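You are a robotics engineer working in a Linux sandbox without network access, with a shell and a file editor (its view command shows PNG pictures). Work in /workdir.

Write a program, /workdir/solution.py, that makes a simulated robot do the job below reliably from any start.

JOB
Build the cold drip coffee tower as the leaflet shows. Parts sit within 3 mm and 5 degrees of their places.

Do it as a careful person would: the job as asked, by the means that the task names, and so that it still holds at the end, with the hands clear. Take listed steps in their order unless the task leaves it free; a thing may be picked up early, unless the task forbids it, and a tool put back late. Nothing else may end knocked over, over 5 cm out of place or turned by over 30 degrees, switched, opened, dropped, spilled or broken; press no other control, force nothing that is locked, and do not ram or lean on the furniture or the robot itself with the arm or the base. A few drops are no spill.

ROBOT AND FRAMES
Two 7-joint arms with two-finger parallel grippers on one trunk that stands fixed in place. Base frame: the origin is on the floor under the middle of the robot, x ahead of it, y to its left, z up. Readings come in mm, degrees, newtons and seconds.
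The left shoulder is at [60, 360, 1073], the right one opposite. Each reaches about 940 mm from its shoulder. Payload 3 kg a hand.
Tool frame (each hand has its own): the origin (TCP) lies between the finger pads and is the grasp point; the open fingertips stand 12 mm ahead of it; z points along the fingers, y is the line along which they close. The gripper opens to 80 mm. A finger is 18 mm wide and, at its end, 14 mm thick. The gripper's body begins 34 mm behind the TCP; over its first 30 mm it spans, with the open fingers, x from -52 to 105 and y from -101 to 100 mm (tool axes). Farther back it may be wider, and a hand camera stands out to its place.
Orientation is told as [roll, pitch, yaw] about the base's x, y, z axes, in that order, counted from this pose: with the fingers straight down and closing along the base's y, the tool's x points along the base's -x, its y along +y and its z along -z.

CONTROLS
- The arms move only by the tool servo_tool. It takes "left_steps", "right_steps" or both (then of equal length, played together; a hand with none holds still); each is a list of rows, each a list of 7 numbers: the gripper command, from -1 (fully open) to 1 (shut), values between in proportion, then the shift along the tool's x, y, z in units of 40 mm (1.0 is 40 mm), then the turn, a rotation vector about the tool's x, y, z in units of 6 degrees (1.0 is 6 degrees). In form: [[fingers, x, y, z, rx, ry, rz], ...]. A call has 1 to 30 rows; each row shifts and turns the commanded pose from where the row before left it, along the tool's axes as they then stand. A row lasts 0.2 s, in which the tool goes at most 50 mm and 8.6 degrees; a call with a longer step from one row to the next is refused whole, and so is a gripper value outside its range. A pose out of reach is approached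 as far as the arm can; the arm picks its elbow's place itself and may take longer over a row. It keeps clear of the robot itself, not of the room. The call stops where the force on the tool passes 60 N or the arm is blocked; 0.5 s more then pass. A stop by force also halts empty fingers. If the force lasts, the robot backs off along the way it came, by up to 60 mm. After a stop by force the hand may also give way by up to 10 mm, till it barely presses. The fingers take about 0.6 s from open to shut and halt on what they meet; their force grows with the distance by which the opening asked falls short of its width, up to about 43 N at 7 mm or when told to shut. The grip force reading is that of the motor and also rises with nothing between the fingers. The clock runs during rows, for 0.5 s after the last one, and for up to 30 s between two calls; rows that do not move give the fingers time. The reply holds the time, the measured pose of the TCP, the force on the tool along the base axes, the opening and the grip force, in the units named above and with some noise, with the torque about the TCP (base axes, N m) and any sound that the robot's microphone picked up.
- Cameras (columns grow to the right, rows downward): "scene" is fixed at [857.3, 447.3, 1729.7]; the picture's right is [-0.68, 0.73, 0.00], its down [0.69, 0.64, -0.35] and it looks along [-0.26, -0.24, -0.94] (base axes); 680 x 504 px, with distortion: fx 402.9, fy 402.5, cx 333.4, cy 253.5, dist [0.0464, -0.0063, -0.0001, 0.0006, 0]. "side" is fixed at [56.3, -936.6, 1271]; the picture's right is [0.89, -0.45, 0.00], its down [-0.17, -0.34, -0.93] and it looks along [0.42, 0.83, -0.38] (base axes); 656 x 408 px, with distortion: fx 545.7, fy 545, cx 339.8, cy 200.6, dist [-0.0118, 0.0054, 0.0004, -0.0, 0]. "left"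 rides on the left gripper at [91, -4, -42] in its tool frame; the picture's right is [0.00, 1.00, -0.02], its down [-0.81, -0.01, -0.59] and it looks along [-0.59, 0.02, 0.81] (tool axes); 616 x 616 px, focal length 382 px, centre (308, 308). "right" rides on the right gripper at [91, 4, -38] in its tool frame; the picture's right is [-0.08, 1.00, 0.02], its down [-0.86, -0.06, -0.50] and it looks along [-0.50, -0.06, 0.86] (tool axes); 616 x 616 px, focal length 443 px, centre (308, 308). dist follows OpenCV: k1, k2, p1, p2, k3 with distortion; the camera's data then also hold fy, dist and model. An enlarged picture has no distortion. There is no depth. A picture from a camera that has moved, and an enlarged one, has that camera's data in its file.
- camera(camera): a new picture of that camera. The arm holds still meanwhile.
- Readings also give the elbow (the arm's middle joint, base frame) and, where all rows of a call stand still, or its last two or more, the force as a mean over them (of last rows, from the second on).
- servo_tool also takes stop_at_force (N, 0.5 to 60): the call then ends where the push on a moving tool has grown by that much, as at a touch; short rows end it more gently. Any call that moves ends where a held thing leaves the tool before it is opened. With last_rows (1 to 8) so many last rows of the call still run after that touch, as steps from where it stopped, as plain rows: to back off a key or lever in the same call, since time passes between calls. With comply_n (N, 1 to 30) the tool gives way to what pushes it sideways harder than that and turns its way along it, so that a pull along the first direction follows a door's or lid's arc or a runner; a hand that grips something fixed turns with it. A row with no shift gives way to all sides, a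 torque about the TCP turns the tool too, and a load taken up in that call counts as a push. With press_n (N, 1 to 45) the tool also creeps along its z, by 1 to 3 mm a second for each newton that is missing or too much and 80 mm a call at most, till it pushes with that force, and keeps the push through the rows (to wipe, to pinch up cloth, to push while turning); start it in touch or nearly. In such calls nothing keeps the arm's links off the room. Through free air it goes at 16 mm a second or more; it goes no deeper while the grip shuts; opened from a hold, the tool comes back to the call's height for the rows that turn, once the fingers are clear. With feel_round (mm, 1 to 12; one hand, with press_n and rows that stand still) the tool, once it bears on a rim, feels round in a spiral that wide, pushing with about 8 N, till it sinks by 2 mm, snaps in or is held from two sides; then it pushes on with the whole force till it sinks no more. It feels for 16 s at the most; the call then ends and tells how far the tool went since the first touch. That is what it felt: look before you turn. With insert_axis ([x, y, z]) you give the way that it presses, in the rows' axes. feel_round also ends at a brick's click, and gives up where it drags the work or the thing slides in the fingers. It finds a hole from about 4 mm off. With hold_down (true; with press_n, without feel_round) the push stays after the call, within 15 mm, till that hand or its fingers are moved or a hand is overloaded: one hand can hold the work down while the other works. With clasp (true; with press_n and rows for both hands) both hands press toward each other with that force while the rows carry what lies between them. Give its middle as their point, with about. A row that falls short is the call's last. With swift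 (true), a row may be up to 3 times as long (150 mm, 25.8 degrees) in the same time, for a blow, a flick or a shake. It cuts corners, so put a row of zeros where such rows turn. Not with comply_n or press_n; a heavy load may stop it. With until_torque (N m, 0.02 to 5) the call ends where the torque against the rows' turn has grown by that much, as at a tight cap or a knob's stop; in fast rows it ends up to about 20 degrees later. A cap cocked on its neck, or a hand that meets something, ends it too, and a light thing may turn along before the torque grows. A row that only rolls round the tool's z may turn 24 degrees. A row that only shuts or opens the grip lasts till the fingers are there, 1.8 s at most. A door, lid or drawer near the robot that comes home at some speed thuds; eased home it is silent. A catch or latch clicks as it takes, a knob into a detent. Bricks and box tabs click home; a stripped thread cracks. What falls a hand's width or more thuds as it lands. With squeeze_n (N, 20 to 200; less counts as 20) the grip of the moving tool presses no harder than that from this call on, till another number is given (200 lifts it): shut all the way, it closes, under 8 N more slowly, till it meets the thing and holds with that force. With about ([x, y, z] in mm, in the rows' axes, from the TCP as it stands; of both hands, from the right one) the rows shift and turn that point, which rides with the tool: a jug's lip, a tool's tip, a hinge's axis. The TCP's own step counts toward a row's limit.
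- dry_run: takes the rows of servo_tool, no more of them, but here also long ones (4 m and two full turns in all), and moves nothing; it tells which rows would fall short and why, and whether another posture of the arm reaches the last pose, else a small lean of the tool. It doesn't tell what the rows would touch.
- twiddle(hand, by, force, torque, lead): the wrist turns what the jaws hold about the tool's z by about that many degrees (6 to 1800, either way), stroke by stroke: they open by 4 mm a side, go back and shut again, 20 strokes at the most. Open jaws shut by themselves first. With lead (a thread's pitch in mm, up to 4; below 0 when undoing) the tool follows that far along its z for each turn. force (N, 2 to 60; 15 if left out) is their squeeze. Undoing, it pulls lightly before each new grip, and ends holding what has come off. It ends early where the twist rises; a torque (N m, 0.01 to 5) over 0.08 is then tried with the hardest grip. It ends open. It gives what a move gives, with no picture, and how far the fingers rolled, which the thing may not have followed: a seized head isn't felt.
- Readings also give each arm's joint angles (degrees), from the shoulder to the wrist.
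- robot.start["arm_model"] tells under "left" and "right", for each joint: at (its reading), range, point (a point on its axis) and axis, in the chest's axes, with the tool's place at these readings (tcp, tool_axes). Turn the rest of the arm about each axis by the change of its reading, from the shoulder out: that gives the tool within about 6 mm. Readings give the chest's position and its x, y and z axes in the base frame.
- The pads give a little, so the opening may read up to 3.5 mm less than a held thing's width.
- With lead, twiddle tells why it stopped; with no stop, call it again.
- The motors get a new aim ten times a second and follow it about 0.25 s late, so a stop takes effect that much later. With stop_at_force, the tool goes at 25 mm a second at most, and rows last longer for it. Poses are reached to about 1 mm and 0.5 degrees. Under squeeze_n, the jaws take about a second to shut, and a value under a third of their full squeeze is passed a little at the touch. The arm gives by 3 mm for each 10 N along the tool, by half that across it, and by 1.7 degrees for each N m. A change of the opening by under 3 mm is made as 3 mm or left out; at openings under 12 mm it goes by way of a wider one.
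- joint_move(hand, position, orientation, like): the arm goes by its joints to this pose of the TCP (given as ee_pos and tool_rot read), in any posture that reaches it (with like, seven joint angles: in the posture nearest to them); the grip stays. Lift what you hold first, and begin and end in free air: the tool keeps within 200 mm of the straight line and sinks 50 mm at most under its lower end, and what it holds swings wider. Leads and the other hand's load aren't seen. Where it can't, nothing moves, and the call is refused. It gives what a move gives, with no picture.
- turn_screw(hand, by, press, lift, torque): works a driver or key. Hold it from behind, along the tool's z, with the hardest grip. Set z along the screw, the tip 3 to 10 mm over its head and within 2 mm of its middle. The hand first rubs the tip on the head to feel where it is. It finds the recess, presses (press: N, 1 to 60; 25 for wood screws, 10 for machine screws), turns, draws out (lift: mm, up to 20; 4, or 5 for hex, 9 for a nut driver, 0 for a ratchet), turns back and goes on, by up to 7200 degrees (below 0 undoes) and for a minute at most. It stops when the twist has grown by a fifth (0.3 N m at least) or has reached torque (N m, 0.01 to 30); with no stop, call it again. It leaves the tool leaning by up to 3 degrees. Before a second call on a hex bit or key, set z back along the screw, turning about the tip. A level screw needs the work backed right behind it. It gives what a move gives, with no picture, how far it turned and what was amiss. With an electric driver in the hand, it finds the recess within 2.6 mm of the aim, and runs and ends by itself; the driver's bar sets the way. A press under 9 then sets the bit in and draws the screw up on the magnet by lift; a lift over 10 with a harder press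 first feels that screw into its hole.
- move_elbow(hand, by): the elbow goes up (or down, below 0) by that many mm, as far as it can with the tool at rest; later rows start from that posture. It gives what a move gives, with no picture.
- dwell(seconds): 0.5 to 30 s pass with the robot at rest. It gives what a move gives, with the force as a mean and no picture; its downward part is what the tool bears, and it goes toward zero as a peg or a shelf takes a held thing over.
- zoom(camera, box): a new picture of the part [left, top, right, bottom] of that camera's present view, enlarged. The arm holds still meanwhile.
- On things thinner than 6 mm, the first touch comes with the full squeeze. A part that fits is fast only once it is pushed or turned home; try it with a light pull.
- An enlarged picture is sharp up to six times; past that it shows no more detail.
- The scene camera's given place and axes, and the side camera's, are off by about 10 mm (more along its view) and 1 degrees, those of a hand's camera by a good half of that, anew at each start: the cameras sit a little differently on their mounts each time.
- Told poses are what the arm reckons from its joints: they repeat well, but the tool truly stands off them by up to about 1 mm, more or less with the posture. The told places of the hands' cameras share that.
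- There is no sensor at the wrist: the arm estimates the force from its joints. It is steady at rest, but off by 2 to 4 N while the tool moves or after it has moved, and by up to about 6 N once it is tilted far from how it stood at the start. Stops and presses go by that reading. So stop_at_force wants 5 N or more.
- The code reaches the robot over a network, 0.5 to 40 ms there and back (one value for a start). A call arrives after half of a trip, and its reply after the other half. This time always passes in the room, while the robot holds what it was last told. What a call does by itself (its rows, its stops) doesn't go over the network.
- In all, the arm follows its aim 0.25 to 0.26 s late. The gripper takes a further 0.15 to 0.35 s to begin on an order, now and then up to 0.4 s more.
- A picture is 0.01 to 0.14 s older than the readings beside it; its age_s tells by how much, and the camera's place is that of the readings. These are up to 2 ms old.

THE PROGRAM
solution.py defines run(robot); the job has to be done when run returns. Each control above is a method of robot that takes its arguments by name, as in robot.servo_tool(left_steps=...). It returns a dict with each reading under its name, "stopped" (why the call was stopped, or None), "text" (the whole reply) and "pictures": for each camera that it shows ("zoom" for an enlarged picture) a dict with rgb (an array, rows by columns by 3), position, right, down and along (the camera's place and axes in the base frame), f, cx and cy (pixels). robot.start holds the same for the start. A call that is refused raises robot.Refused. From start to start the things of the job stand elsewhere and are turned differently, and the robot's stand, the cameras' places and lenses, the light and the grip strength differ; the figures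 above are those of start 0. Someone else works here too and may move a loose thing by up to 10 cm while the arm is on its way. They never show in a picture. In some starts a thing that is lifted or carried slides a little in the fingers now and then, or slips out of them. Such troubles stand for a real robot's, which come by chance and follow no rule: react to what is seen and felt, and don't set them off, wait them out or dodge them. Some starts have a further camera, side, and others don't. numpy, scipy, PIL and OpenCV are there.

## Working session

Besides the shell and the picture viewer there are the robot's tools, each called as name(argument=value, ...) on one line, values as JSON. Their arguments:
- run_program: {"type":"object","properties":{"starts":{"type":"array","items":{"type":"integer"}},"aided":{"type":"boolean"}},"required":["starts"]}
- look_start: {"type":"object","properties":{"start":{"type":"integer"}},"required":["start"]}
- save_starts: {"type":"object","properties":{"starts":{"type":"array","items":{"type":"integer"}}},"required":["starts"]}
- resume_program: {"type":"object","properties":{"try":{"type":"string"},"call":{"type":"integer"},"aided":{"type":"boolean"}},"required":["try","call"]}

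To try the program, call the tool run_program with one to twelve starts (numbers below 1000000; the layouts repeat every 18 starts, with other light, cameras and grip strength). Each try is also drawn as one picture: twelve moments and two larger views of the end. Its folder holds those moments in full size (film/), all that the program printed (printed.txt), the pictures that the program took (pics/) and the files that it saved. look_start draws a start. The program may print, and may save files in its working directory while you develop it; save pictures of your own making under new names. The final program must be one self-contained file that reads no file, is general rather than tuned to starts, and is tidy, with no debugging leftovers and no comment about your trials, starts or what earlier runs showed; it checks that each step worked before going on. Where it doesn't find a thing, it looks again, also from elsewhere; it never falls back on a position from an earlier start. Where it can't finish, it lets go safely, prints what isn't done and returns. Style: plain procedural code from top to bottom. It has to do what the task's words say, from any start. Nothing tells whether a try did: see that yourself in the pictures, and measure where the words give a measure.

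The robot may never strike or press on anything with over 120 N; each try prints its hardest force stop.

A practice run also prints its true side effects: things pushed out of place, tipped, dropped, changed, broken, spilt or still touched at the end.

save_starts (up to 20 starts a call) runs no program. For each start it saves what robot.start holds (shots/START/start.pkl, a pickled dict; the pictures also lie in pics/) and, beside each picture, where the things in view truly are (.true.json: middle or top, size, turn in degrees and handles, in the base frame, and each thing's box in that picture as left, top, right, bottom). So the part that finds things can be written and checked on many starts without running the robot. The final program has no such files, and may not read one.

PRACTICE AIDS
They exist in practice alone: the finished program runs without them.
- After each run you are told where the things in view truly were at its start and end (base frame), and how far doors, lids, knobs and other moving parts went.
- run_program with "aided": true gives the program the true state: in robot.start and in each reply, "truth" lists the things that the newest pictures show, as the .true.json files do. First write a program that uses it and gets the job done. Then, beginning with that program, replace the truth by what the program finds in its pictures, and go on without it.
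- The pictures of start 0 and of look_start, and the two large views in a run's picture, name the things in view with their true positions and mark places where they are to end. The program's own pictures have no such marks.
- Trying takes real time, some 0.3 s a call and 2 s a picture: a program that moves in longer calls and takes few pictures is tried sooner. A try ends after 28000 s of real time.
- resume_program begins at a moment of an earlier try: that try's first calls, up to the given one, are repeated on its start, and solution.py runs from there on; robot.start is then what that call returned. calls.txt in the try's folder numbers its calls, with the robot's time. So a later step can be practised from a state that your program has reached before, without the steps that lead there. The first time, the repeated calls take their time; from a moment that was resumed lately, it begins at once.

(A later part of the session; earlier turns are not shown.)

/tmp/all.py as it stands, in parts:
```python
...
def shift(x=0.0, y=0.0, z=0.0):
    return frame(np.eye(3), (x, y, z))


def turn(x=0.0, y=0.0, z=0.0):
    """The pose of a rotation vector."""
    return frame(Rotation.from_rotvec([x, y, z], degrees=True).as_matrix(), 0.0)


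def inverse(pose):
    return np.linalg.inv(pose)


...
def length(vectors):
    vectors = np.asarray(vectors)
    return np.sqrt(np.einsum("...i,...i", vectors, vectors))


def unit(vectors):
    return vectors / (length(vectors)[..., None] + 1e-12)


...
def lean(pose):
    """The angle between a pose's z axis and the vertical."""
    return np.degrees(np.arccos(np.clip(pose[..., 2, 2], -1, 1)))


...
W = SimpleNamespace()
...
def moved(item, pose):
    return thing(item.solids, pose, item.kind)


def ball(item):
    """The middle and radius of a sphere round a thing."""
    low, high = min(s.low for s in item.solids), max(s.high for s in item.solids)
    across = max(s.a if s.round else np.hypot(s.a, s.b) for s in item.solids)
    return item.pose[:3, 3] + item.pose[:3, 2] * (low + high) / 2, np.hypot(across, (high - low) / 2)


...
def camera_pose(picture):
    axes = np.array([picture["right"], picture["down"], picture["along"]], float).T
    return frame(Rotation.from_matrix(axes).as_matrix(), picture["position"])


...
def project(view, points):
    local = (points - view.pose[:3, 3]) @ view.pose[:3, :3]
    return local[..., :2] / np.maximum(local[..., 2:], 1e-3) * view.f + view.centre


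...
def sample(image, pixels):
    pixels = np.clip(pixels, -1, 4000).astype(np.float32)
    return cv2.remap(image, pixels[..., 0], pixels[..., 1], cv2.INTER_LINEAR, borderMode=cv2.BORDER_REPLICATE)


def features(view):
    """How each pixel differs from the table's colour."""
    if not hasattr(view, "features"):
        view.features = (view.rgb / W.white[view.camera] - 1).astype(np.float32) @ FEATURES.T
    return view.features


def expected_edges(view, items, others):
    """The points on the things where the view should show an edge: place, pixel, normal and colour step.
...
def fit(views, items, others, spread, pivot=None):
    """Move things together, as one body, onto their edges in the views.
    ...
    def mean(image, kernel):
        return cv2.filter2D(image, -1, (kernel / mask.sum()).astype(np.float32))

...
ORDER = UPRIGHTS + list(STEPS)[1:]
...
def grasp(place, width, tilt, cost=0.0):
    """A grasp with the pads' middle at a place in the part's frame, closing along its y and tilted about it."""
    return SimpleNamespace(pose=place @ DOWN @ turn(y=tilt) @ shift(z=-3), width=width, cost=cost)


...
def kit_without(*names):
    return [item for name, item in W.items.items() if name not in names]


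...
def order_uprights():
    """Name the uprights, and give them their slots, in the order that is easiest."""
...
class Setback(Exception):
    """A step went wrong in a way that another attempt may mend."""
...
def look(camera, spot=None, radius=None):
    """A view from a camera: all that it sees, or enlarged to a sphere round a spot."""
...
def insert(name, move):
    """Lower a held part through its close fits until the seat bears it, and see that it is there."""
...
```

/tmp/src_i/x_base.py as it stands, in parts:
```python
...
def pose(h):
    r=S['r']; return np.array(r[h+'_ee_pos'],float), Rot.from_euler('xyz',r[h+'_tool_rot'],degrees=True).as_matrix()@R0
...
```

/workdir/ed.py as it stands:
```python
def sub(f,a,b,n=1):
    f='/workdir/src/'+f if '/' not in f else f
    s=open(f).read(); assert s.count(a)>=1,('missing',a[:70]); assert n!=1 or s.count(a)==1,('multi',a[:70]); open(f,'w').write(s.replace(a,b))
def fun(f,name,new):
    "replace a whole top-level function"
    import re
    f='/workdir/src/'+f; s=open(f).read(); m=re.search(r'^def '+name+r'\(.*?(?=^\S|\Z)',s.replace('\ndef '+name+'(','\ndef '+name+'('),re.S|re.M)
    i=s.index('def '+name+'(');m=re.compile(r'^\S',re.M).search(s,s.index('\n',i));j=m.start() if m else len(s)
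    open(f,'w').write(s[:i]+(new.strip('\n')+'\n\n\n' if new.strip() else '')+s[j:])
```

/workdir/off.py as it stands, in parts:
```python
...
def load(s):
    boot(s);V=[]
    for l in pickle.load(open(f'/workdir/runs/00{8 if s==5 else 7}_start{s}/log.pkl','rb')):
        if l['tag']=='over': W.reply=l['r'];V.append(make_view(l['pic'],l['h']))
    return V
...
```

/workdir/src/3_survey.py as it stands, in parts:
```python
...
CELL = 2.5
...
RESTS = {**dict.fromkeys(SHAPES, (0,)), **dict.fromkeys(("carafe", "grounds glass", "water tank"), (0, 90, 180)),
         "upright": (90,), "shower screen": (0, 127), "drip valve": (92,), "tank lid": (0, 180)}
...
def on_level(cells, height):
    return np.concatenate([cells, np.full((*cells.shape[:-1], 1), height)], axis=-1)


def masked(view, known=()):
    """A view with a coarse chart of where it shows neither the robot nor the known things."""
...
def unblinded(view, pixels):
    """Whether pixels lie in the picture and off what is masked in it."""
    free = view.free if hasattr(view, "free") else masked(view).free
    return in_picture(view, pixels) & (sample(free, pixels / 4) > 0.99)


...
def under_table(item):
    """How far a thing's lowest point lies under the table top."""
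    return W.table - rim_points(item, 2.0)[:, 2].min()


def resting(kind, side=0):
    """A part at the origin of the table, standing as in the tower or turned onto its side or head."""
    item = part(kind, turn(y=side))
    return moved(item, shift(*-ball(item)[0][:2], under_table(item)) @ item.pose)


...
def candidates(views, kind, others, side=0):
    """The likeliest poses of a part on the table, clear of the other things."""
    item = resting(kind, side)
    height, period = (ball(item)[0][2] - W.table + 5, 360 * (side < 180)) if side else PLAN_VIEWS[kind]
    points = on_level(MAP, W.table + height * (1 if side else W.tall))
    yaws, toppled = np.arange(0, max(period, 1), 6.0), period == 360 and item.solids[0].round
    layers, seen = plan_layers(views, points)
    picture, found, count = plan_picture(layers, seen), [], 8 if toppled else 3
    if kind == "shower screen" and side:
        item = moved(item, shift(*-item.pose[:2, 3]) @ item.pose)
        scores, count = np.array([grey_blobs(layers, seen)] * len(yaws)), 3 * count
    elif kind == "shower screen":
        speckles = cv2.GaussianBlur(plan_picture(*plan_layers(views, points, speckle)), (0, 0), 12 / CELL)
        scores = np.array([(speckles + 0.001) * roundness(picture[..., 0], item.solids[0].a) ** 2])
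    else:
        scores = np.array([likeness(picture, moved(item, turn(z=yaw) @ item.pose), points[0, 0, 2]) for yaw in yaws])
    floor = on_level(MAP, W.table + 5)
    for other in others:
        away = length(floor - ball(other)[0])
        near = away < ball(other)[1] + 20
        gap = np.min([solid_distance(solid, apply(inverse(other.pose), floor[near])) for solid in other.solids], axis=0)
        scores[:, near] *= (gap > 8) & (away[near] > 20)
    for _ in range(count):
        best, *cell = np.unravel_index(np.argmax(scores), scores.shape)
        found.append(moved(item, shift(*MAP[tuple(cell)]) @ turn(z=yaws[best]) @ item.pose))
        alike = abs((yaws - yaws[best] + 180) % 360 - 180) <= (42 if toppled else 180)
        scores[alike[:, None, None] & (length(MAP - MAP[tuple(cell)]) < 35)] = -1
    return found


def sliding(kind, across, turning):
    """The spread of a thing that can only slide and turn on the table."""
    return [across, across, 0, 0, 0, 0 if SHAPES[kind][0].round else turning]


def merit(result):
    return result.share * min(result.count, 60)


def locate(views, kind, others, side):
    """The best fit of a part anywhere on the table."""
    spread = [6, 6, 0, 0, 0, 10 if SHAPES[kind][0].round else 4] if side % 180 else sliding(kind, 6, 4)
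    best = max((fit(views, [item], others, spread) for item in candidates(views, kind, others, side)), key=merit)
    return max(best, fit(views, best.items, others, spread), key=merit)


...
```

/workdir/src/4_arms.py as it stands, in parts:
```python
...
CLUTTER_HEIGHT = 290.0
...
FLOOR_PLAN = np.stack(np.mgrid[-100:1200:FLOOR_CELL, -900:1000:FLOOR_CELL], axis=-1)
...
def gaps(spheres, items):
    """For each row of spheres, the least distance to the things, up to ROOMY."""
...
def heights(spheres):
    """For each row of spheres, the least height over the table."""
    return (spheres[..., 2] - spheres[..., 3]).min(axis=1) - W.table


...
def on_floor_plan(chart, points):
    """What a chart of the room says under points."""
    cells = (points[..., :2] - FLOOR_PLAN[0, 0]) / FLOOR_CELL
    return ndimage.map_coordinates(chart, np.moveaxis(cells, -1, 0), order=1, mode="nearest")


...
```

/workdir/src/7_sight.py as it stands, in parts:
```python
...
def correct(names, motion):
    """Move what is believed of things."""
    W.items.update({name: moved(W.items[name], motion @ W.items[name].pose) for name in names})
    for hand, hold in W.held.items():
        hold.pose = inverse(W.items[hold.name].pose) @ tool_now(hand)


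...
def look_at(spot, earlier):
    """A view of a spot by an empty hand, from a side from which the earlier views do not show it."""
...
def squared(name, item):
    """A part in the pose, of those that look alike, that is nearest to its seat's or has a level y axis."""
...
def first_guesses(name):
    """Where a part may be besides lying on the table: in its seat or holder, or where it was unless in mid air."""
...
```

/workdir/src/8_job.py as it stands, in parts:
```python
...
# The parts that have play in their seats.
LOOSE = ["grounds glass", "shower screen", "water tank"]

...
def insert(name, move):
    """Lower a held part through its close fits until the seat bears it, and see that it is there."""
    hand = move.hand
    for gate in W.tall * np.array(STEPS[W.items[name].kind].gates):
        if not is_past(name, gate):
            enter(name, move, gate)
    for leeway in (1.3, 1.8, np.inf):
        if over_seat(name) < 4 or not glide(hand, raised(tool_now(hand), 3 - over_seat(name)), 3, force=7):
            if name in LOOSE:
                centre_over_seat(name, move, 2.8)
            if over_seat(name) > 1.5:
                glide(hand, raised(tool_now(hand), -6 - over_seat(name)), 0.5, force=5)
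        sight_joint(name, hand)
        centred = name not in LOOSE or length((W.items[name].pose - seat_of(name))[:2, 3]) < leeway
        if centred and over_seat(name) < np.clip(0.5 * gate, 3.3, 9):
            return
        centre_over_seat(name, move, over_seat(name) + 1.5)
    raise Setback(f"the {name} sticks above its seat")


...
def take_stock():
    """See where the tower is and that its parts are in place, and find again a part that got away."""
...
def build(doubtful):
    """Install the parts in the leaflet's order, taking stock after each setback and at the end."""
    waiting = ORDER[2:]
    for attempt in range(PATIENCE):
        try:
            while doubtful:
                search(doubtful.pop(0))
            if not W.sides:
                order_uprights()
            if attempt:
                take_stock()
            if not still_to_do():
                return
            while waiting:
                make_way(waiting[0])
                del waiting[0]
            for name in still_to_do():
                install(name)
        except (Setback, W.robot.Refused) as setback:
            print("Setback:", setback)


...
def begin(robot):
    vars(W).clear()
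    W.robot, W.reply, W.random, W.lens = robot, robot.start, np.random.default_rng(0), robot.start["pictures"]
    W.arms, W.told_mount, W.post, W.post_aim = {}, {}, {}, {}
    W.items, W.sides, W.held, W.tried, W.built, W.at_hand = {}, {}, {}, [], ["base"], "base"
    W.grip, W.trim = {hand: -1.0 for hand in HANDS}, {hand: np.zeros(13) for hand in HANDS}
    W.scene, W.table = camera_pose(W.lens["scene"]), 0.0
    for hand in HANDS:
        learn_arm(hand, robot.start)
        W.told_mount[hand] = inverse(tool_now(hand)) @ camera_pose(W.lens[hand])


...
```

```bash
cd /workdir && cat src/4_arms.py | sed -n 95,320p
```

```text
    return angles, np.where(length(error) < 0.003, strain(hand, angles), np.inf)


def postures(hand, tools, count):
    """For each tool pose, so many solutions in a row, with their strain."""
    nearest = W.arms[hand].index.query(pose_keys(tools, np.zeros(len(tools))), count)[1]
    return solve(hand, np.repeat(tools, count, axis=0), W.arms[hand].stock[nearest.ravel()], ease=0.6)


def finger_things(side, opening):
    base = turn(z=90 - 90 * side) @ shift(y=opening / 2)
    return [thing([box(8.75, 7, -6, 12)], base @ shift(y=7)),
            thing([box(9.5, 4.5, -23, 0)], base @ shift(y=10, z=-5) @ turn(x=32)),
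            thing([box(10.5, 7.5, -39, -24)], base @ shift(y=18.5))]


def wrist_things(hand):
    """A hand without its fingers, in its tool frame. The camera comes last."""
    return [thing([box(20, 100, -62, -34), box(31, 102, -142, -54), box(13.5, 18, -86, -43, x=-38.5),
                   drum(46, -290, -95)], np.eye(4)),
            thing([box(32, 8, -8, 8)], shift(58, 0, -84) @ turn(y=-18)),
            thing([box(20, 17, -42, 0, x=2)], shift(*W.told_mount[hand][:3, 3]))]


def spheres_in(items):
    """Spheres that fill things, as rows of x, y, z and radius."""
    rows = []
    for item, solid in ((item, solid) for item in items for solid in item.solids):
        half = np.array([solid.a, solid.b, (solid.high - solid.low) / 2])
        free, spacing = half - half.min(), max(half.min(), 8.0)
        grid = np.array(list(itertools.product(*(np.linspace(-f, f, int(2 * f / spacing + 1.9)) for f in free))))
        if solid.round:
            grid[:, :2] *= np.minimum(1, free[0] / (length(grid[:, :2]) + 1e-9))[:, None]
        centres = apply(item.pose, grid + (solid.x, 0, solid.low + half[2]))
        rows.append(np.c_[centres, np.full(len(grid), half.min())])
    return np.vstack(rows)


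def carried(poses, spheres):
    """Spheres taken along to each of a stack of poses."""
    return np.dstack([apply(poses, spheres[:, :3]), np.tile(spheres[:, 3], (len(poses), 1))])


def hand_spheres(hand, tools, openings):
    """Spheres that fill a hand's body, and others that fill its fingers, at each tool pose."""
    fingers = []
    for side in (-1, 1):
        fingers.append(carried(tools, spheres_in(finger_things(side, 0.0))))
        fingers[-1][..., :3] += (side * np.reshape(openings, (-1, 1)) / 2 * tools[:, :3, 1])[:, None]
    return carried(tools, spheres_in(wrist_things(hand))), np.hstack(fingers)


def arm_spheres(hand, angles):
    """Spheres round the arm from the elbow to the wrist, for each posture."""
    tools, points, axes = forward(hand, angles)
    elbow, wrist, across = points[:, 3], points[:, 4], axes[:, 5] * -SIDES[hand]
    back = axes[:, 4] * np.sign(((elbow - wrist) * axes[:, 4]).sum(axis=1, keepdims=True))
    spheres = [(points[:, 2], 70), (elbow, 100), (tools[:, :3, 3] - 207 * tools[:, :3, 2], 54)]
    spheres += [(wrist + far * back, 60) for far in (0, 75, 150, 225, 300)]
    spheres += [(wrist + far * back + out * across, size)
                for far, out, size in ((0, 75, 58), (75, 85, 40), (150, 70, 40))]
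    return np.stack([np.c_[centres, np.full(len(centres), size)] for centres, size in spheres], axis=1)


def robot_things(hand, tool, angles, opening):
    """An arm and its hand as things. The camera comes last."""
    links = [thing([drum(0.9 * size, -0.9 * size, 0.9 * size)], shift(*centre))
             for *centre, size in arm_spheres(hand, angles[None])[0]]
    own = finger_things(-1, opening) + finger_things(1, opening) + wrist_things(hand)
    return links + [moved(item, tool @ item.pose) for item in own]


def robot_now(hand):
    return robot_things(hand, tool_now(hand), angles_now(hand), W.reply[hand + "_gripper_width"])


def gaps(spheres, items):
    """For each row of spheres, the least distance to the things, up to ROOMY."""
    flat = spheres.reshape(-1, 4)
    least, low, high = np.full(len(flat), ROOMY), flat.min(axis=0), flat.max(axis=0)
    for item in items:
        middle, radius = ball(item)
        if length(middle - np.clip(middle, low[:3], high[:3])) < radius + high[3] + ROOMY:
            near = np.flatnonzero(length(flat[:, :3] - middle) < radius + flat[:, 3] + least)
            local = (flat[near, :3] - item.pose[:3, 3]) @ item.pose[:3, :3]
            for solid in item.solids if len(near) else ():
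                least[near] = np.minimum(least[near], solid_distance(solid, local) - flat[near, 3])
    return least.reshape(len(spheres), -1).min(axis=1)


def heights(spheres):
    """For each row of spheres, the least height over the table."""
    return (spheres[..., 2] - spheres[..., 3]).min(axis=1) - W.table


def tip_heights(tools, openings):
    """For each tool pose, the height of the fingertips' lowest corner over the table."""
    rise = tools[:, 2]
    return rise[:, 3] + 12 * rise[:, 2] - 8.75 * abs(rise[:, 0]) - (openings / 2 + 14) * abs(rise[:, 1]) - W.table


def tightness(gap, least):
    """The cost of a gap: endless below the least that will do, and fading as it widens."""
    return np.where(gap < least, np.inf, 14 / (np.clip(gap, least, ROOMY) - least + 3) - 14 / (ROOMY - least + 3))


def on_floor_plan(chart, points):
    """What a chart of the room says under points."""
    cells = (points[..., :2] - FLOOR_PLAN[0, 0]) / FLOOR_CELL
    return ndimage.map_coordinates(chart, np.moveaxis(cells, -1, 0), order=1, mode="nearest")


def trespass(spheres):
    """The cost of reaching low into room where other things may stand, or are seen to stand."""
    cost, overhead = 0.0, spheres[..., 2] - W.table - CLUTTER_HEIGHT
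    for chart, softness in ((W.to_doubt, 60), (W.to_clutter, 10)):
        spare = np.maximum(on_floor_plan(chart, spheres), overhead) - spheres[..., 3]
        cost = cost + np.maximum(20 - spare.min(axis=1), 0) / softness
    return cost


def peril(name, middles):
    """The cost of holding a part where it would fall far, miss the table or land on glass if it slipped."""
    over_glass = sum(np.maximum(1 - length(middles[..., :2] - item.pose[:2, 3]) / 130, 0)
                     for item in kit_without(name, *W.built) if any(solid.stuff == "glass" for solid in item.solids))
    fall = (middles[..., 2] - W.table) / 250
    return np.maximum(70 - on_floor_plan(W.inward, middles), 0) / 45 + fall * (1 + 2 * over_glass)


def judge_paths(hand, paths, openings, obstacles):
    """The cost of each short path of tool poses (inf if blocked or out of reach) and the joint angles at its end."""
    costs, ends = np.zeros(len(paths)), np.zeros((len(paths), 7))
    shoulder = apply(W.arms[hand].chest, W.arms[hand].points[:1])
    costs[(length(paths[..., :3, 3] - 207 * paths[..., :3, 2] - shoulder) > 806).any(axis=1)] = np.inf
    for tools in paths.swapaxes(0, 1):
        live = np.flatnonzero(np.isfinite(costs))
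        if not len(live):
            return costs, ends
        body, fingers = hand_spheres(hand, tools[live], openings[live])
        gap = np.minimum(gaps(np.hstack([body, fingers]), obstacles), heights(body) - 3)
        gap *= (heights(fingers) > 0) & (tip_heights(tools[live], openings[live]) > -0.8)
        costs[live] = np.maximum(costs[live], tightness(gap, 0.5) + trespass(body))
    angles, worst = postures(hand, paths[live, 0], 3)
    for tools in paths[live].swapaxes(0, 1):
        before = angles
        angles, strains = solve(hand, np.repeat(tools, 3, axis=0), angles)
        links = arm_spheres(hand, angles)
        cramp = tightness(np.minimum(gaps(links, obstacles), heights(links)), 10) + trespass(links)
        worst = np.maximum(worst, strains + cramp + (abs(angles - before).max(axis=1) / 30) ** 2)
    best = 3 * np.arange(len(live)) + worst.reshape(-1, 3).argmin(axis=1)
    costs[live], ends[live] = costs[live] + worst[best], angles[best]
    return costs, ends


def judge_postures(hand, angles, obstacles):
    """For each posture, the least gap round the arm and what it holds, and any other cost of passing through it."""
    tools = forward(hand, angles)[0]
    spheres, cost = [*hand_spheres(hand, tools, W.reply[hand + "_gripper_width"]), arm_spheres(hand, angles)], 0.0
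    if hand in W.held:
        item, poses = W.items[W.held[hand].name], tools @ inverse(W.held[hand].pose)
        spheres.append(carried(poses, spheres_in([moved(item, np.eye(4))])))
        tipping = (lean(poses) / (12 if item.kind == "grounds glass" else 45)) ** 2 * item.solids[0].round
        cost = np.minimum(tipping, 8) + peril(W.held[hand].name, spheres[-1][..., :3].mean(axis=1))
    spheres = np.hstack(spheres)
    return np.minimum(gaps(spheres, obstacles), heights(spheres)), cost + trespass(spheres)


def stages(hand, first, last, obstacles):
    """The arm strays from the line of a long move, so a leg is cut the shorter the closer it passes to things."""
    gap = judge_postures(hand, np.linspace(first, last, 30), obstacles)[0].min()
    return np.linspace(first, last, int(span(first, last) / max(gap, 15)) + 2)[1:]


def find_route(hand, goal, obstacles):
    """Postures through which the arm gets to the goal posture in straight, free moves. Empty if none is found."""
    ends = np.array([angles_now(hand), goal])
    shares = W.random.uniform(-0.15, 1.15, (200, 1)).clip(0, 1)
    between = ends[0] + shares * (ends[1] - ends[0])
    tools, (start, end) = forward(hand, between)[0], forward(hand, ends)[0]
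    tools[:, :3, 3] = start[:3, 3] + shares * (end[:3, 3] - start[:3, 3])
    tools[:, :3, 3] += W.random.normal((-50, 0, 80), (75, 80, 80), (200, 3)) * W.random.uniform(0.2, 1.6, (200, 1))
    if hand in W.held and W.items[W.held[hand].name].solids[0].round:
        upright = Rotation.from_rotvec(np.cross((tools @ inverse(W.held[hand].pose))[:, :3, 2], UP))
        tools[:, :3, :3] = upright.as_matrix() @ tools[:, :3, :3]
    nodes = np.vstack([ends, solve(hand, tools, between)[0]])
    shortfalls = 6 - judge_postures(hand, ends, obstacles)[0]

    def risk_of(angles):
        """A gap may be narrow only close to an end at which it is so already."""
        gap, cost = judge_postures(hand, angles, obstacles)
        allowance = np.maximum(shortfalls - length(angles[:, None] - ends) * (0.5 + shortfalls.clip(0) / 30), 0)
        return cost + 3 * tightness(gap + allowance.max(axis=1), 3)

    risks = risk_of(nodes)
    given = min(risks[:2].max(), 12.0)
    risks = np.r_[0, 0, np.maximum(risks[2:] - given / 2, 0)]
    spans = span(nodes[:, None], nodes)
    costs, checked = 0.4 + spans / 100 + np.maximum.outer(risks, risks), np.zeros(spans.shape, bool)
    for _ in range(250):
        previous = dijkstra(costs, indices=1, return_predecessors=True)[1]
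        if previous[0] < 0:
            break
        route = [0]
        while route[-1] != 1:
            route.append(previous[route[-1]])
        legs = [leg for leg in zip(route, route[1:]) if not checked[leg]]
        if not legs:
            return [stop for a, b in zip(route, route[1:]) for stop in stages(hand, nodes[a], nodes[b], obstacles)]
        for a, b in legs:
            leg = np.linspace(nodes[a], nodes[b], int(spans[a, b] / 2.5) + 3)
            risk = risk_of(leg)
            peak = max(risk.max() - max(min(risk[k], 12.0) * (node < 2) for k, node in ((0, a), (-1, b))), 0)
            costs[a, b] = costs[b, a] = 0.4 + spans[a, b] / 100 * (1 + risk.mean()) + 2 * peak
            checked[a, b] = checked[b, a] = True
            # Legs that pass close to the worst of this one are likely to be bad as well.
            to_worst = span(nodes, np.average(leg, axis=0, weights=np.clip(risk, 0.1, 20) ** 4))
            costs += ~checked * min(peak / 4, 1) * np.exp((spans - np.add.outer(to_worst, to_worst)) / 4)
        costs[~checked] *= 1.02
    return []
```

```bash
cd /workdir && export OMP_NUM_THREADS=1; for n in 195 201; do cut -c1-45 runs/039_start179/pics/${n}_right.json; echo; done; for k in "dark shelf" "water tank" "tank lid"; do echo "== $k"; for d in runs/038_start* runs/040_start*; do echo -n "${d: -3} "; grep "PLACE $k" $d/dev.txt | tail -1 | sed 's/.*\([lr]\[.*\]\).*/\1/' | tr '\n' ' '; grep "release $k" $d/dev.txt | sed 's/ (.TRUE.*//; s/release [a-z ]*off//' | tr -s ' ' | tr '\n' ' '; echo; done; done; python3 - <<'E'
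import pickle,sys
sys.path.insert(0,'.')
L=pickle.load(open('runs/040_start173/dev.pkl','rb'))
print([t for t in L['truth'] if 'lid' in t['name']])
E
cat fin.py
```

```text
{"position": [600.5, -136.4, 1057.0], "right"

{"position": [418.2, -16.7, 1031.8], "right":

== dark shelf
155 l[0,0,15 t15 ^ w53]  before [0.2 0.6 0.1] ang 0.3  after [ 0.1 -0.1 -0.2] ang 0.4 
159 l[0,0,13 t0 - w59]  before [-0.2 -0.4 0.7] ang 0.4  after [-0.1 -0.2 0.2] ang 0.8 
161 l[-51,0,20 t12 ^ w60]  before [-0.2 -1. -0.4] ang 0.9  after [-0.2 -0.4 -0.5] ang 0.7 
162 l[0,0,13 t0 - w55]  before [ 0.2 -0.2 0.6] ang 0.3  after [ 0.1 -0.3 0.3] ang 1.4 
163 l[-32,0,15 t15 v w53]  before [0.8 0.1 0.3] ang 0.5  after [0.1 0.1 0.1] ang 0.5 
164 l[-39,0,15 t15 v w66]  before [-0.5 -0.8 -0.2] ang 0.3  after [-0.4 -0.3 -0.2] ang 0.3 
165 l[-53,2,18 t36 ^ w64]  before [-0.1 0.2 -0.5] ang 0.2  after [-0. 0.4 0.3] ang 0.5 
166 l[0,0,15 t15 ^ w66]  before [-0.4 -0.6 0.7] ang 0.6  after [-0.6 -0.5 0.5] ang 0.9 
167 l[0,28,15 t15 v w9]  before [-0.5 0.8 0.2] ang 0.2  after [-0.3 -0. 0.2] ang 0.8 
168 l[0,0,15 t15 v w60]  before [ 0.5 -0.3 -0.2] ang 0.2  after [ 0.5 -0.2 -0.5] ang 0.4 
169 l[0,0,15 t15 v w62]  before [-0.8 -0.1 0.1] ang 0.8  after [-0.9 0.1 -0.3] ang 0.2 
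170 l[-36,0,15 t15 ^ w63]  before [ 0.8 -0.3 -0.2] ang 0.6  after [ 1.2 -0.2 0.2] ang 0.9 
173 l[0,-22,15 t15 ^ w8]  before [ 0.8 -0.2 -0.2] ang 0.2  after [ 0.8 0.1 -0.3] ang 0.3 
179 l[50,0,15 t15 v w59]  before [0.3 0.2 0.8] ang 0.1  after [0.8 0.4 0.1] ang 0.7 
== water tank
155 l[-1,0,71 t30 v w55]  before [ 0.3 -0.3 0.5] ang 0.7  after [ 1. -0. 0.2] ang 0.7 
159 l[1,0,81 t30 ^ w61]  before [ 0.4 -0.4 -0.3] ang 0.7  after [ 0. -0.5 -0.1] ang 0.6 
161 r[1,0,90 t30 ^ w62]  before [-0.2 0.3 -0.4] ang 0.1  after [ 0. -0.2 0.1] ang 0.5 
162 l[0,0,73 t15 v w56]  before [-0.2 -0.2 -0.7] ang 0.1  after [ 0. -0.3 -0.9] ang 0.2 
163 l[0,0,71 t15 v w55]  before [ 0.4 -0.3 0.1] ang 0.4  after [ 0.4 0.1 -0.2] ang 0.3 
164 r[2,0,76 t45 ^ w69]  before [-0.2 -0.2 0.4] ang 0.1  after [-0.3 -0.2 0.5] ang 0.2 
165 r[-1,0,87 t30 v w65]  before [-0.7 -0.2 0.3] ang 0.3  after [-0.5 -0.5 -0.1] ang 0.2 
166 l[-1,0,86 t30 v w68]  before [-0.1 -0.6 -0.6] ang 0.1  after [-0.1 -0.8 -0.4] ang 0.0 
167 r[2,0,89 t45 ^ w68]  before [ 0.5 -0.6 0.3] ang 0.5  after [ 0.6 -0.6 0. ] ang 0.1 
168 l[-1,0,81 t30 v w62]  before [0.1 1.1 0.4] ang 0.6  before [-0.5 0.6 0.4] ang 0.3  after [-1. 0.7 0.5] ang 0.7 
169 r[0,0,84 t15 v w64]  before [ 0.2 0.2 -0.3] ang 0.4  after [ 0.2 0.4 -0.2] ang 0.3 
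170 l[0,0,78 t15 v w65]  before [0.5 0.4 0.6] ang 0.6  after [0.6 0.3 0.3] ang 0.6 
173 l[-1,0,71 t30 v w55]  before [0.1 0.5 0.1] ang 0.3  after [0.2 0.4 0.2] ang 0.1 
179 r[1,0,90 t30 ^ w62]  before [ 0.3 -0. 0.3] ang 0.4  after [ 0.2 -0.2 0.3] ang 0.4 
== tank lid
155 l[2,0,21 t45 ^ w55]  before [-0.8 -0.6 0.5] ang 0.4  after [ 0.2 -0.8 0.3] ang 0.1 
159 l[0,0,21 t15 v w61]  before [-0.6 -0.6 0.1] ang 0.1  after [-0.5 -0.6 0. ] ang 0.1 
161 l[1,0,23 t30 ^ w62]  before [-0.2 0.5 0. ] ang 0.2  after [-0.6 0.4 0.1] ang 0.2 
162 l[0,0,20 t15 ^ w56]  before [-0.1 -0.5 0. ] ang 0.1  after [-0. -0.5 0.1] ang 0.1 
163 r[2,0,21 t45 ^ w55]  before [-0.6 0.8 1.9] ang 0.5  after [0.2 0.9 0.3] ang 0.1 
164 r[1,0,22 t30 ^ w69]  before [-0.2 -1. 0.4] ang 0.2  after [-0.2 -1. 0.3] ang 0.0 
165 r[2,0,23 t45 ^ w65]  before [-0.8 -0.7 0.5] ang 0.6  after [-1.1 -0.1 0.4] ang 0.2 
166 l[-1,0,23 t30 v w68]  before [0.2 0.6 0.3] ang 0.3  after [-0.2 0.6 -0.2] ang 0.0 
167 r[2,0,23 t45 ^ w68]  before [ 0.4 -0.2 0.7] ang 0.1  after [ 0.1 -0.7 0.2] ang 0.1 
168 l[1,0,22 t30 ^ w62]  before [ 0.3 0.7 -0.2] ang 1.0  after [0.4 1. 0.1] ang 0.1 
169 r[2,0,22 t45 ^ w64]  before [0.9 0.7 0.1] ang 0.2  after [0.5 0.4 0.2] ang 0.1 
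170 r[2,0,22 t45 ^ w65]  before [-0.1 -1. 3.1] ang 3.7  after [-0.1 -1. 0.3] ang 0.1 
173 l[2,0,21 t45 ^ w55]  before [-0.9 -0. -0. ] ang 0.2  after [-0.3 -0.4 0.3] ang 0.2 
179 l[1,0,23 t30 ^ w62]  before [-0.4 -0.7 0.8] ang 0.2  after [-0.6 -1. 0.4] ang 0.1 
[{'name': 'tank lid', 'centre': [780.0, 152.0, 1058.0], 'size': [56.0, 54.0, 17.0], 'yaw': -141.0, 'tilt': 0, 'foot_top_z': [1050.0, 1067.0]}]
"final true offsets from the base (aided runs)"
import glob,pickle,sys,numpy as np
for r in sys.argv[1:]:
  for d in sorted(glob.glob(f'runs/{r}_start*')):
    if 'tower is built' not in open(d+'/dev.txt').read(): continue
    L=pickle.load(open(d+'/dev.pkl','rb'));T={t['name']:t for t in L['truth']}
    b=T['tower base'];a=np.radians(b['yaw']);R=np.array([[np.cos(a),-np.sin(a)],[np.sin(a),np.cos(a)]])
    print(d[5:],'%.2f'%L['end']['wide'],' '.join('%s %4.1f%5.1f%s'%(n.split()[-1][:3],*(o:=(np.array(T[n]['centre'])-b['centre'])[:2]@R),'!' if np.hypot(*o)>2.1 else ' ')+('t%d'%T[n]['tilt'] if T[n]['tilt']>1 else '') for n in ('glass carafe','pale shelf','grounds glass','shower screen','dark shelf','water tank','drip valve','tank lid')))
```

```bash
cd /workdir && export OMP_NUM_THREADS=1; cat > fin2.py <<'E'
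"measured vs true offsets, world frame and tool frame"
import glob,pickle,sys,re,numpy as np
np.set_printoptions(suppress=True,precision=2)
P={'dark shelf':'tower base','water tank':'dark shelf','tank lid':'water tank','pale shelf':'tower base','grounds glass':'pale shelf','shower screen':'grounds glass'}
rows={k:[] for k in P};tot=[]
for r in sys.argv[1:]:
  for d in sorted(glob.glob(f'runs/{r}_start*')):
    txt=open(d+'/dev.txt').read()
    if 'tower is built' not in txt: continue
    L=pickle.load(open(d+'/dev.pkl','rb'));T={t['name']:t for t in L['truth']};R=L['end']['items']['base'].pose[:3,:3]
    tot.append(np.r_[(np.array(T['tank lid']['centre'])-T['tower base']['centre'])[:2],(np.array(T['shower screen']['centre'])-T['tower base']['centre'])[:2]])
    for k in P:
        m=[np.array(x.split(),float) for x in re.findall(r'release '+k+r' off \[([^\]]*)\]',txt)]
        s=[s for s in L['states'] if s[0]=='place' and s[1]==k]
        if len(m)<2 or not s: continue
        mv=s[-1][2];tool=R@(mv.turn@mv.grasp.pose)[:3,:3]
        u=tool[:2,2] if np.hypot(*tool[:2,2])>.1 else -tool[:2,0];u=u/np.hypot(*u);B=np.array([u,[-u[1],u[0]]])
        t=(np.array(T[k]['centre'])-T[P[k]]['centre'])[:2]
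        rows[k].append(np.r_[t,(R@m[-1])[:2],B@t,B@(R@m[-2])[:2],B@(R@m[-1])[:2],t@R[:2,:2]])
for k,a in rows.items():
    a=np.array(a);print(k,len(a),'true mean',a[:,:2].mean(0),'true rms %.2f'%np.sqrt(max((a[:,:2]**2).sum(1).mean()-1/3,0)),'meas mean',a[:,2:4].mean(0),'rms %.2f'%np.sqrt((a[:,2:4]**2).sum(1).mean()),'slope %.2f'%((a[:,:2]*a[:,2:4]).sum()/(a[:,2:4]**2).sum()),'tool: true',a[:,4:6].mean(0),'before',a[:,6:8].mean(0),'after',a[:,8:10].mean(0),'base-axes ms',(a[:,10:]**2).mean(0)-1/6)
tot=np.array(tot);print('lid, screen total mean',tot.mean(0),'rms',np.sqrt((tot[:,:2]**2).sum(1).mean()-1/3),np.sqrt((tot[:,2:]**2).sum(1).mean()-1/3),np.sort(np.hypot(*tot[:,:2].T))[-8:],np.sort(np.hypot(*tot[:,2:].T))[-8:])
E
python3 fin2.py 032 033 034; python3 fin2.py 035 038 040
```

```text
dark shelf 22 true mean [ 0.23 -0.05] true rms 0.63 meas mean [ 0.12 -0.07] rms 0.57 slope 0.59 tool: true [0.34 0.1 ] before [ 0.29 -0.1 ] after [ 0.2 -0. ] base-axes ms [0.24 0.15]
water tank 22 true mean [ 0.36 -0.05] true rms 0.90 meas mean [0.08 0.01] rms 0.73 slope 0.55 tool: true [0.35 0.3 ] before [0.02 0.09] after [0.02 0.07] base-axes ms [0.39 0.41]
tank lid 22 true mean [0.32 0.23] true rms 0.70 meas mean [0.47 0.05] rms 0.75 slope 0.77 tool: true [0.46 0.19] before [ 0.46 -0.03] after [ 0.5  -0.04] base-axes ms [0.22 0.27]
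pale shelf 22 true mean [-0.05 -0.18] true rms 0.59 meas mean [-0.04 -0.12] rms 0.61 slope 0.66 tool: true [ 0.   -0.07] before [ 0.07 -0.07] after [-0.06 -0.14] base-axes ms [0.15 0.2 ]
grounds glass 22 true mean [ 0.18 -0.14] true rms 0.59 meas mean [ 0.21 -0.02] rms 0.68 slope 0.69 tool: true [0.41 0.04] before [0.31 0.08] after [0.12 0.17] base-axes ms [0.22 0.13]
shower screen 22 true mean [ 0.05 -0.14] true rms 0.87 meas mean [ 0.38 -0.21] rms 1.08 slope 0.67 tool: true [0.39 0.03] before [0.55 0.17] after [0.64 0.03] base-axes ms [0.41 0.34]
lid, screen total mean [  4.09 -14.22  -3.96 -13.65] rms 70.53254978880422 66.42659673371193 [  2.     2.     2.     2.24   2.24   2.24   2.24 338.2 ] [  1.41   2.     2.     2.     2.24   2.24   3.61 318.5 ]
dark shelf 22 true mean [ 0.27 -0.18] true rms 0.46 meas mean [ 0.14 -0.08] rms 0.64 slope 0.47 tool: true [ 0.36 -0.  ] before [ 0.27 -0.08] after [0.37 0.  ] base-axes ms [0.2  0.02]
water tank 22 true mean [0.32 0.  ] true rms 0.51 meas mean [0.01 0.17] rms 0.62 slope 0.24 tool: true [0.18 0.11] before [-0.11  0.15] after [-0.15  0.17] base-axes ms [0.11 0.15]
tank lid 22 true mean [0.   0.09] true rms 0.76 meas mean [0.26 0.06] rms 0.79 slope 0.78 tool: true [0.09 0.09] before [ 0.21 -0.08] after [ 0.31 -0.05] base-axes ms [0.34 0.24]
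pale shelf 22 true mean [-0.05  0.14] true rms 0.76 meas mean [-0.06  0.13] rms 0.56 slope 0.89 tool: true [-0.12  0.17] before [0.01 0.09] after [-0.03  0.05] base-axes ms [0.25 0.33]
grounds glass 22 true mean [0.05 0.  ] true rms 0.51 meas mean [-0.03  0.02] rms 0.49 slope 0.64 tool: true [0.09 0.18] before [0.09 0.05] after [-0.03  0.13] base-axes ms [0.1  0.15]
shower screen 22 true mean [-0.18 -0.23] true rms 0.73 meas mean [ 0.19 -0.03] rms 0.87 slope 0.46 tool: true [-0.09 -0.44] before [ 0.07 -0.02] after [ 0.2  -0.09] base-axes ms [0.17 0.36]
lid, screen total mean [ 0.59 -0.09 -0.18 -0.09] rms 1.1997474481714638 0.8703882797784892 [1.41 1.41 1.41 1.41 1.41 1.41 2.24 2.83] [1.41 1.41 1.41 1.41 1.41 1.41 1.41 1.41]
```

```bash
cd /workdir && grep -v "swing\|fit#\|opening" runs/040_start173/dev.txt | grep -v "check.*[0-9] $" | awk '/LIKELIEST/{split($0,a,"sh "); if (a[2]+0<0.45) next} {print}' | tail -42 | cut -c1-200; grep -h "check" runs/03[2-8]*/dev.txt | python3 -c "
import sys,collections,numpy as np
D=collections.defaultdict(list)
for l in sys.stdin:
    w=l.replace('MISSED','').split()
    if int(w[-1])>80: D[' '.join(w[1:-2])].append(float(w[-2]))
for k,v in D.items(): print(k,len(v),np.sort(v)[:12],np.median(v))"
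```

```text
  before release drip valve off [ 0.1 -1.3  0.1] ang 0.4 ('TRUE err', array([ 0.6,  0. , -0.3]), 'tilt', 0, 'foot 212.4')
   glide l 697.3 let_go [-31.1  23.6  79.9] left [ 0.4 -0.1  0.2] 0.0 dF [ 0.   0.7 -0.4] w 16.2 
   joint [-0.1 -1.7  0.1] -> [-0.5 -0.2  0.2] lean 0.5
  after release drip valve off [-0.3 -0.7  0.2] ang 0.5 ('TRUE err', array([ 0. ,  0.1, -0.4]), 'tilt', 0, 'foot 212.4')
PICK tank lid l[2,0,21 t45 ^ w55]3.7 t 697.3 state 21 call 488
   glide l 710.0 pick [ 18.9   5.1 -46. ] left [ 0.2 -0.4  0.1] 0.2 dF [ 1.3  0.6 -0.9] w 63.2 
   glide l 713.2 pick [  5.7   1.1 -23.6] left [ 0.3 -0.3  1.1] 0.2 dF [-0.3 -1.8 -0.9] w 63.2 
   grip tank lid 55.5 53.8 28.3 True
   glide l 718.0 pick [ 0.  0. 50.] left [-0.1 -0.8  0.4] 0.0 dF [1.  0.9 0.2] w 53.8 
PLACE tank lid l[2,0,21 t45 ^ w55]1.7 t 718.0 state 22 call 500
   joint [-57.    0.  121.6] -> [-56.4   1.2 118.9] lean 2.1
   glide l 730.4 line_up [ 43.8  34.1 -80. ] left [ 0.5 -1.  -0. ] 0.3 dF [0.4 2.6 2.6] w 53.8 
   joint [ 0.1  1.1 39.1] -> [-0.4  1.  39.1] lean 0.2
   glide l 741.1 enter [  0.    0.  -11.1] left [ 0.3  0.6 -0.7] 0.1 dF [0. 0. 1.] w 53.8 
   joint [-0.5  0.6 27.7] -> [-0.9  0.4 27.3] lean 0.2
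   glide l 743.0 line_up [  1.    0.4 -17.4] left [0.6 0.5 0.1] 0.4 dF [ 0.1  0.7 -0.3] w 53.8 
   joint [-0.9  0.   9.7] -> [-0.8  0.1 10.1] lean 0.4
   glide l 750.6 enter [  0.    0.  -18.5] left [ 1.5  1.4 -8.7] 0.0 dF [-1.   0.6  0.9] w 53.8 HIT
   joint [-1.8 -0.1  0.2] -> [-0.9 -0.  -0. ] lean 0.2
  before release tank lid off [-0.9 -0.  -0. ] ang 0.2 ('TRUE err', array([-0.1, -0.6,  0.4]), 'tilt', 0, 'foot 301.1')
   glide l 756.5 let_go [-47.2 -37.   64.3] left [-0.6  0.  -0.3] 0.0 dF [ 0.4 -0.4 -0.2] w 59.6 
   joint [-0.9 -0.  -0. ] -> [-0.3 -0.4  0.3] lean 0.2
  after release tank lid off [-0.3 -0.4  0.3] ang 0.2 ('TRUE err', array([-0.5, -0.3,  0.6]), 'tilt', 0, 'foot 302.2')
   check grounds glass 0.26 223 MISSED
Setback: the grounds glass is nowhere to be seen
   check grounds glass 0.27 197 MISSED
Setback: the grounds glass is nowhere to be seen
   check grounds glass 0.34 219 MISSED
Setback: the grounds glass is nowhere to be seen
   check grounds glass 0.24 197 MISSED
   LIKELIEST#47 grounds glass ['s242', 'l247', 'l248'] sh 0.54 n 114 [785.4 152.4 914.7] lean 0 ([780.0, 154.0, 916.0], 0)
Setback: no free way was found for the grounds glass
Setback: the grounds glass is nowhere to be seen
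Setback: the grounds glass is nowhere to be seen
   LIKELIEST#84 grounds glass ['s288', 'l295', 'l296', 'l297'] sh 0.51 n 94 [785.6 154.  915.3] lean 1 ([780.0, 154.0, 916.0], 0)
   LIKELIEST#85 grounds glass ['s288', 'l297', 'l298'] sh 0.50 n 106 [786.5 154.  915.3] lean 1 ([780.0, 154.0, 916.0], 0)
Setback: the grounds glass is nowhere to be seen
Setback: the grounds glass is nowhere to be seen
Setback: the grounds glass is nowhere to be seen
   LIKELIEST#118 grounds glass ['s342', 'l343'] sh 0.50 n 235 [781.3 153.8 915. ] lean 1 ([780.0, 154.0, 916.0], 0)
Setback: the grounds glass is nowhere to be seen
Not done: grounds glass
base 155 [0.66 0.76 0.78 0.78 0.78 0.78 0.78 0.78 0.78 0.78 0.79 0.79] 0.87
upright 283 [0.78 0.8  0.8  0.81 0.81 0.82 0.82 0.82 0.83 0.83 0.83 0.83] 0.92
carafe 134 [0.56 0.59 0.6  0.62 0.63 0.63 0.64 0.64 0.65 0.65 0.65 0.65] 0.75
pale shelf 124 [0.75 0.78 0.79 0.83 0.83 0.84 0.85 0.85 0.85 0.85 0.86 0.86] 0.95
grounds glass 120 [0.37 0.37 0.4  0.4  0.41 0.42 0.42 0.42 0.42 0.43 0.43 0.44] 0.53
shower screen 80 [0.24 0.25 0.44 0.5  0.52 0.57 0.58 0.59 0.61 0.62 0.63 0.63] 0.71
dark shelf 82 [0.56 0.56 0.57 0.58 0.59 0.6  0.6  0.61 0.61 0.62 0.63 0.64] 0.71
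water tank 63 [0.59 0.63 0.63 0.64 0.65 0.65 0.65 0.67 0.67 0.68 0.68 0.68] 0.73
drip valve 61 [0.36 0.38 0.38 0.42 0.42 0.42 0.43 0.44 0.44 0.45 0.45 0.46] 0.53
tank lid 49 [0.66 0.66 0.67 0.67 0.67 0.68 0.68 0.69 0.71 0.73 0.74 0.74] 0.77
```

```bash
cd /workdir && export OMP_NUM_THREADS=1; cp -r src /tmp/src_j; (python3 t22.py "" 0 2 > /tmp/old0.txt 2>&1 & python3 t22.py "" 1 2 > /tmp/old1.txt 2>&1 & sleep 8); cat > /tmp/e.py <<'E'
import sys; sys.path.insert(0,'/workdir')
from ed import *
sub('3_survey.py','''def sliding(kind''','''def swept(views, item, reach):
    """A thing slid over the table, by up to so far each way, to where the views show most of its edges."""
    slides = on_level(np.mgrid[-reach:reach:CELL, -reach:reach:CELL].reshape(2, -1).T, 0.0)
    scores = np.zeros(len(slides))
    for view in views:
        edges, soft = expected_edges(view, [item], []), cv2.GaussianBlur(features(view), (0, 0), 1)
        for point, normal, step in list(zip(edges.points, edges.normals, edges.steps[0]))[::2]:
            pixels = project(view, point + slides)[None]
            slope = sample(soft, pixels + 2 * normal) - sample(soft, pixels - 2 * normal)
            strength = np.maximum(slope @ unit(step), 0) ** 2 / max(length(step), 0.12) / (length(slope) + 1e-6)
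            scores += (np.minimum(strength, 0.5) * unblinded(view, pixels))[0]
    return moved(item, shift(*slides[scores.argmax()]) @ item.pose)


def sliding(kind''')
fun('7_sight.py','likeliest','''
def is_another(name, item):
    """Whether a fit of a part has landed on another part, which may look much alike."""
    middle = ball(item)[0]
    expected = any(length(middle - ball(moved(item, pose))[0]) < 16 for pose in first_guesses(name))
    return not expected and gaps(np.r_[middle, 0][None], kit_without(name))[0] < -0.2 * ball(item)[1]


def likeliest(views, name, guesses, spot):
    """The best fit of a part near a guessed pose or a spot, or anywhere on the table, perhaps leaning on something."""
    item, others = W.items[name], kit_without(name)
    views = [masked(view, others + [W.leaflet]) for view in views]
    starts = [locate(views, item.kind, others, side) for side in RESTS[item.kind]]
    starts += [fit(views, [moved(item, pose)], others, [spread] * 6) for pose in guesses for spread in (2, 8)]
    if item.solids[0].round and not RESTS[item.kind][0]:
        standing = swept(views, moved(item, shift(*spot) @ resting(item.kind).pose), 120)
        starts.append(fit(views, [standing], others, sliding(item.kind, 3, 0)))
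    fits = [fit(views, start.items, others, [1.5] * 6) for start in starts]
    merits = [merit(seen) * (not is_another(name, seen.items[0])) for seen in fits]
    inward = on_floor_plan(W.inward, np.array([ball(seen.items[0])[0] for seen in fits]))
    return fits[np.argmax(merits * np.exp(np.minimum(inward, 0) / 500))]
''')
fun('7_sight.py','search','''
def has_stayed(name, item):
    """Whether a fit shows a built part upright and as low as before, which it can only be in its seat."""
    off = inverse(W.items[name].pose) @ item.pose
    return name in W.built[1:] and length(off[:3, 3] * (0.4, 0.4, 1)) < 3 and lean(off) < 4


def search(name):
    """Look for a part round where it was last, and then all over the table, until it is clearly seen."""
    item, views, guesses, lead = W.items[name], [look("scene")], first_guesses(name), []
    spots = [ball(item)[0][:2]] * 2 + [W.random.choice(FLOOR_PLAN[W.inward > 0]) for _ in range(5)]
    for spot in spots:
        views.append(look_at(np.r_[spot, W.table + 20], views))
        glimpsed = likeliest(views[:1] + views[1:][-3:], name, guesses + lead, spot).items[0]
        views.append(look_at(ball(glimpsed)[0], views))
        seen = likeliest(views[:1] + views[-2:], name, guesses + [glimpsed.pose], ball(glimpsed)[0][:2])
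        found, lead = seen.items[0], [seen.items[0].pose]
        if seen.share > 0.2 and has_stayed(name, glimpsed) and has_stayed(name, found):
            return
        if seen.share > 0.5 and seen.count > 60 and length(ball(found)[0] - ball(glimpsed)[0]) < 80:
            pose = shift(z=max(under_table(found), 0)) @ (squared(name, found) if name in ORDER else found).pose
            return correct(W.built if name == "base" else [name], pose @ inverse(item.pose))
    raise Setback(f"the {name} is nowhere to be seen")
''')
sub('4_arms.py','''    """The cost of reaching low into room where other things may stand, or are seen to stand."""
    cost, overhead = 0.0, spheres[..., 2] - W.table - CLUTTER_HEIGHT
''','''    """The cost of reaching low into room where a stray part or other things may stand, or are seen to stand."""
    cost = W.astray * np.maximum(HEADROOM - heights(spheres), 0) / 12
    overhead = spheres[..., 2] - W.table - CLUTTER_HEIGHT
''')
sub('8_job.py','''            while doubtful:
                search(doubtful.pop(0))
            if not W.sides:
                order_uprights()
            if attempt:
                take_stock()
''','''            W.astray = True
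            while doubtful:
                search(doubtful.pop(0))
            if attempt:
                take_stock()
            W.astray = False
            if not W.sides:
                order_uprights()
''')
sub('8_job.py','''    W.scene, W.table = camera_pose(W.lens["scene"]), 0.0''','''    W.scene, W.table, W.astray = camera_pose(W.lens["scene"]), 0.0, False''')
sub('8_job.py','"water tank"]','"water tank", "tank lid"]')
sub('8_job.py','(1.3, 1.8, np.inf)','(1.0, 1.6, np.inf)')
E
python3 /tmp/e.py; sed -n 1,22p src/4_arms.py
```

```text
# ---------------------------------------------------------------------------------------------
# The arms: reach, room and routes
# ---------------------------------------------------------------------------------------------

DOWN = frame(np.diag([-1.0, 1.0, -1.0]), 0.0)
EASY_POSTURE = np.array([10.0, 10.0, 0.0, 110.0, 0.0, 60.0, -45.0])
EASY_RANGE = np.array([110.0, 100.0, 90.0, 110.0, 160.0, 130.0, 260.0])
ROOMY = 40.0

CLUTTER_HEIGHT = 290.0
FLOOR_CELL = 10.0
FLOOR_PLAN = np.stack(np.mgrid[-100:1200:FLOOR_CELL, -900:1000:FLOOR_CELL], axis=-1)


def other(hand):
    return HANDS[1 - HANDS.index(hand)]


def tool_now(hand):
    rotation = Rotation.from_euler("xyz", W.reply[hand + "_tool_rot"], degrees=True).as_matrix()
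    return frame(rotation, W.reply[hand + "_ee_pos"]) @ DOWN @ sag(hand, angles_now(hand)[None])[0]
```

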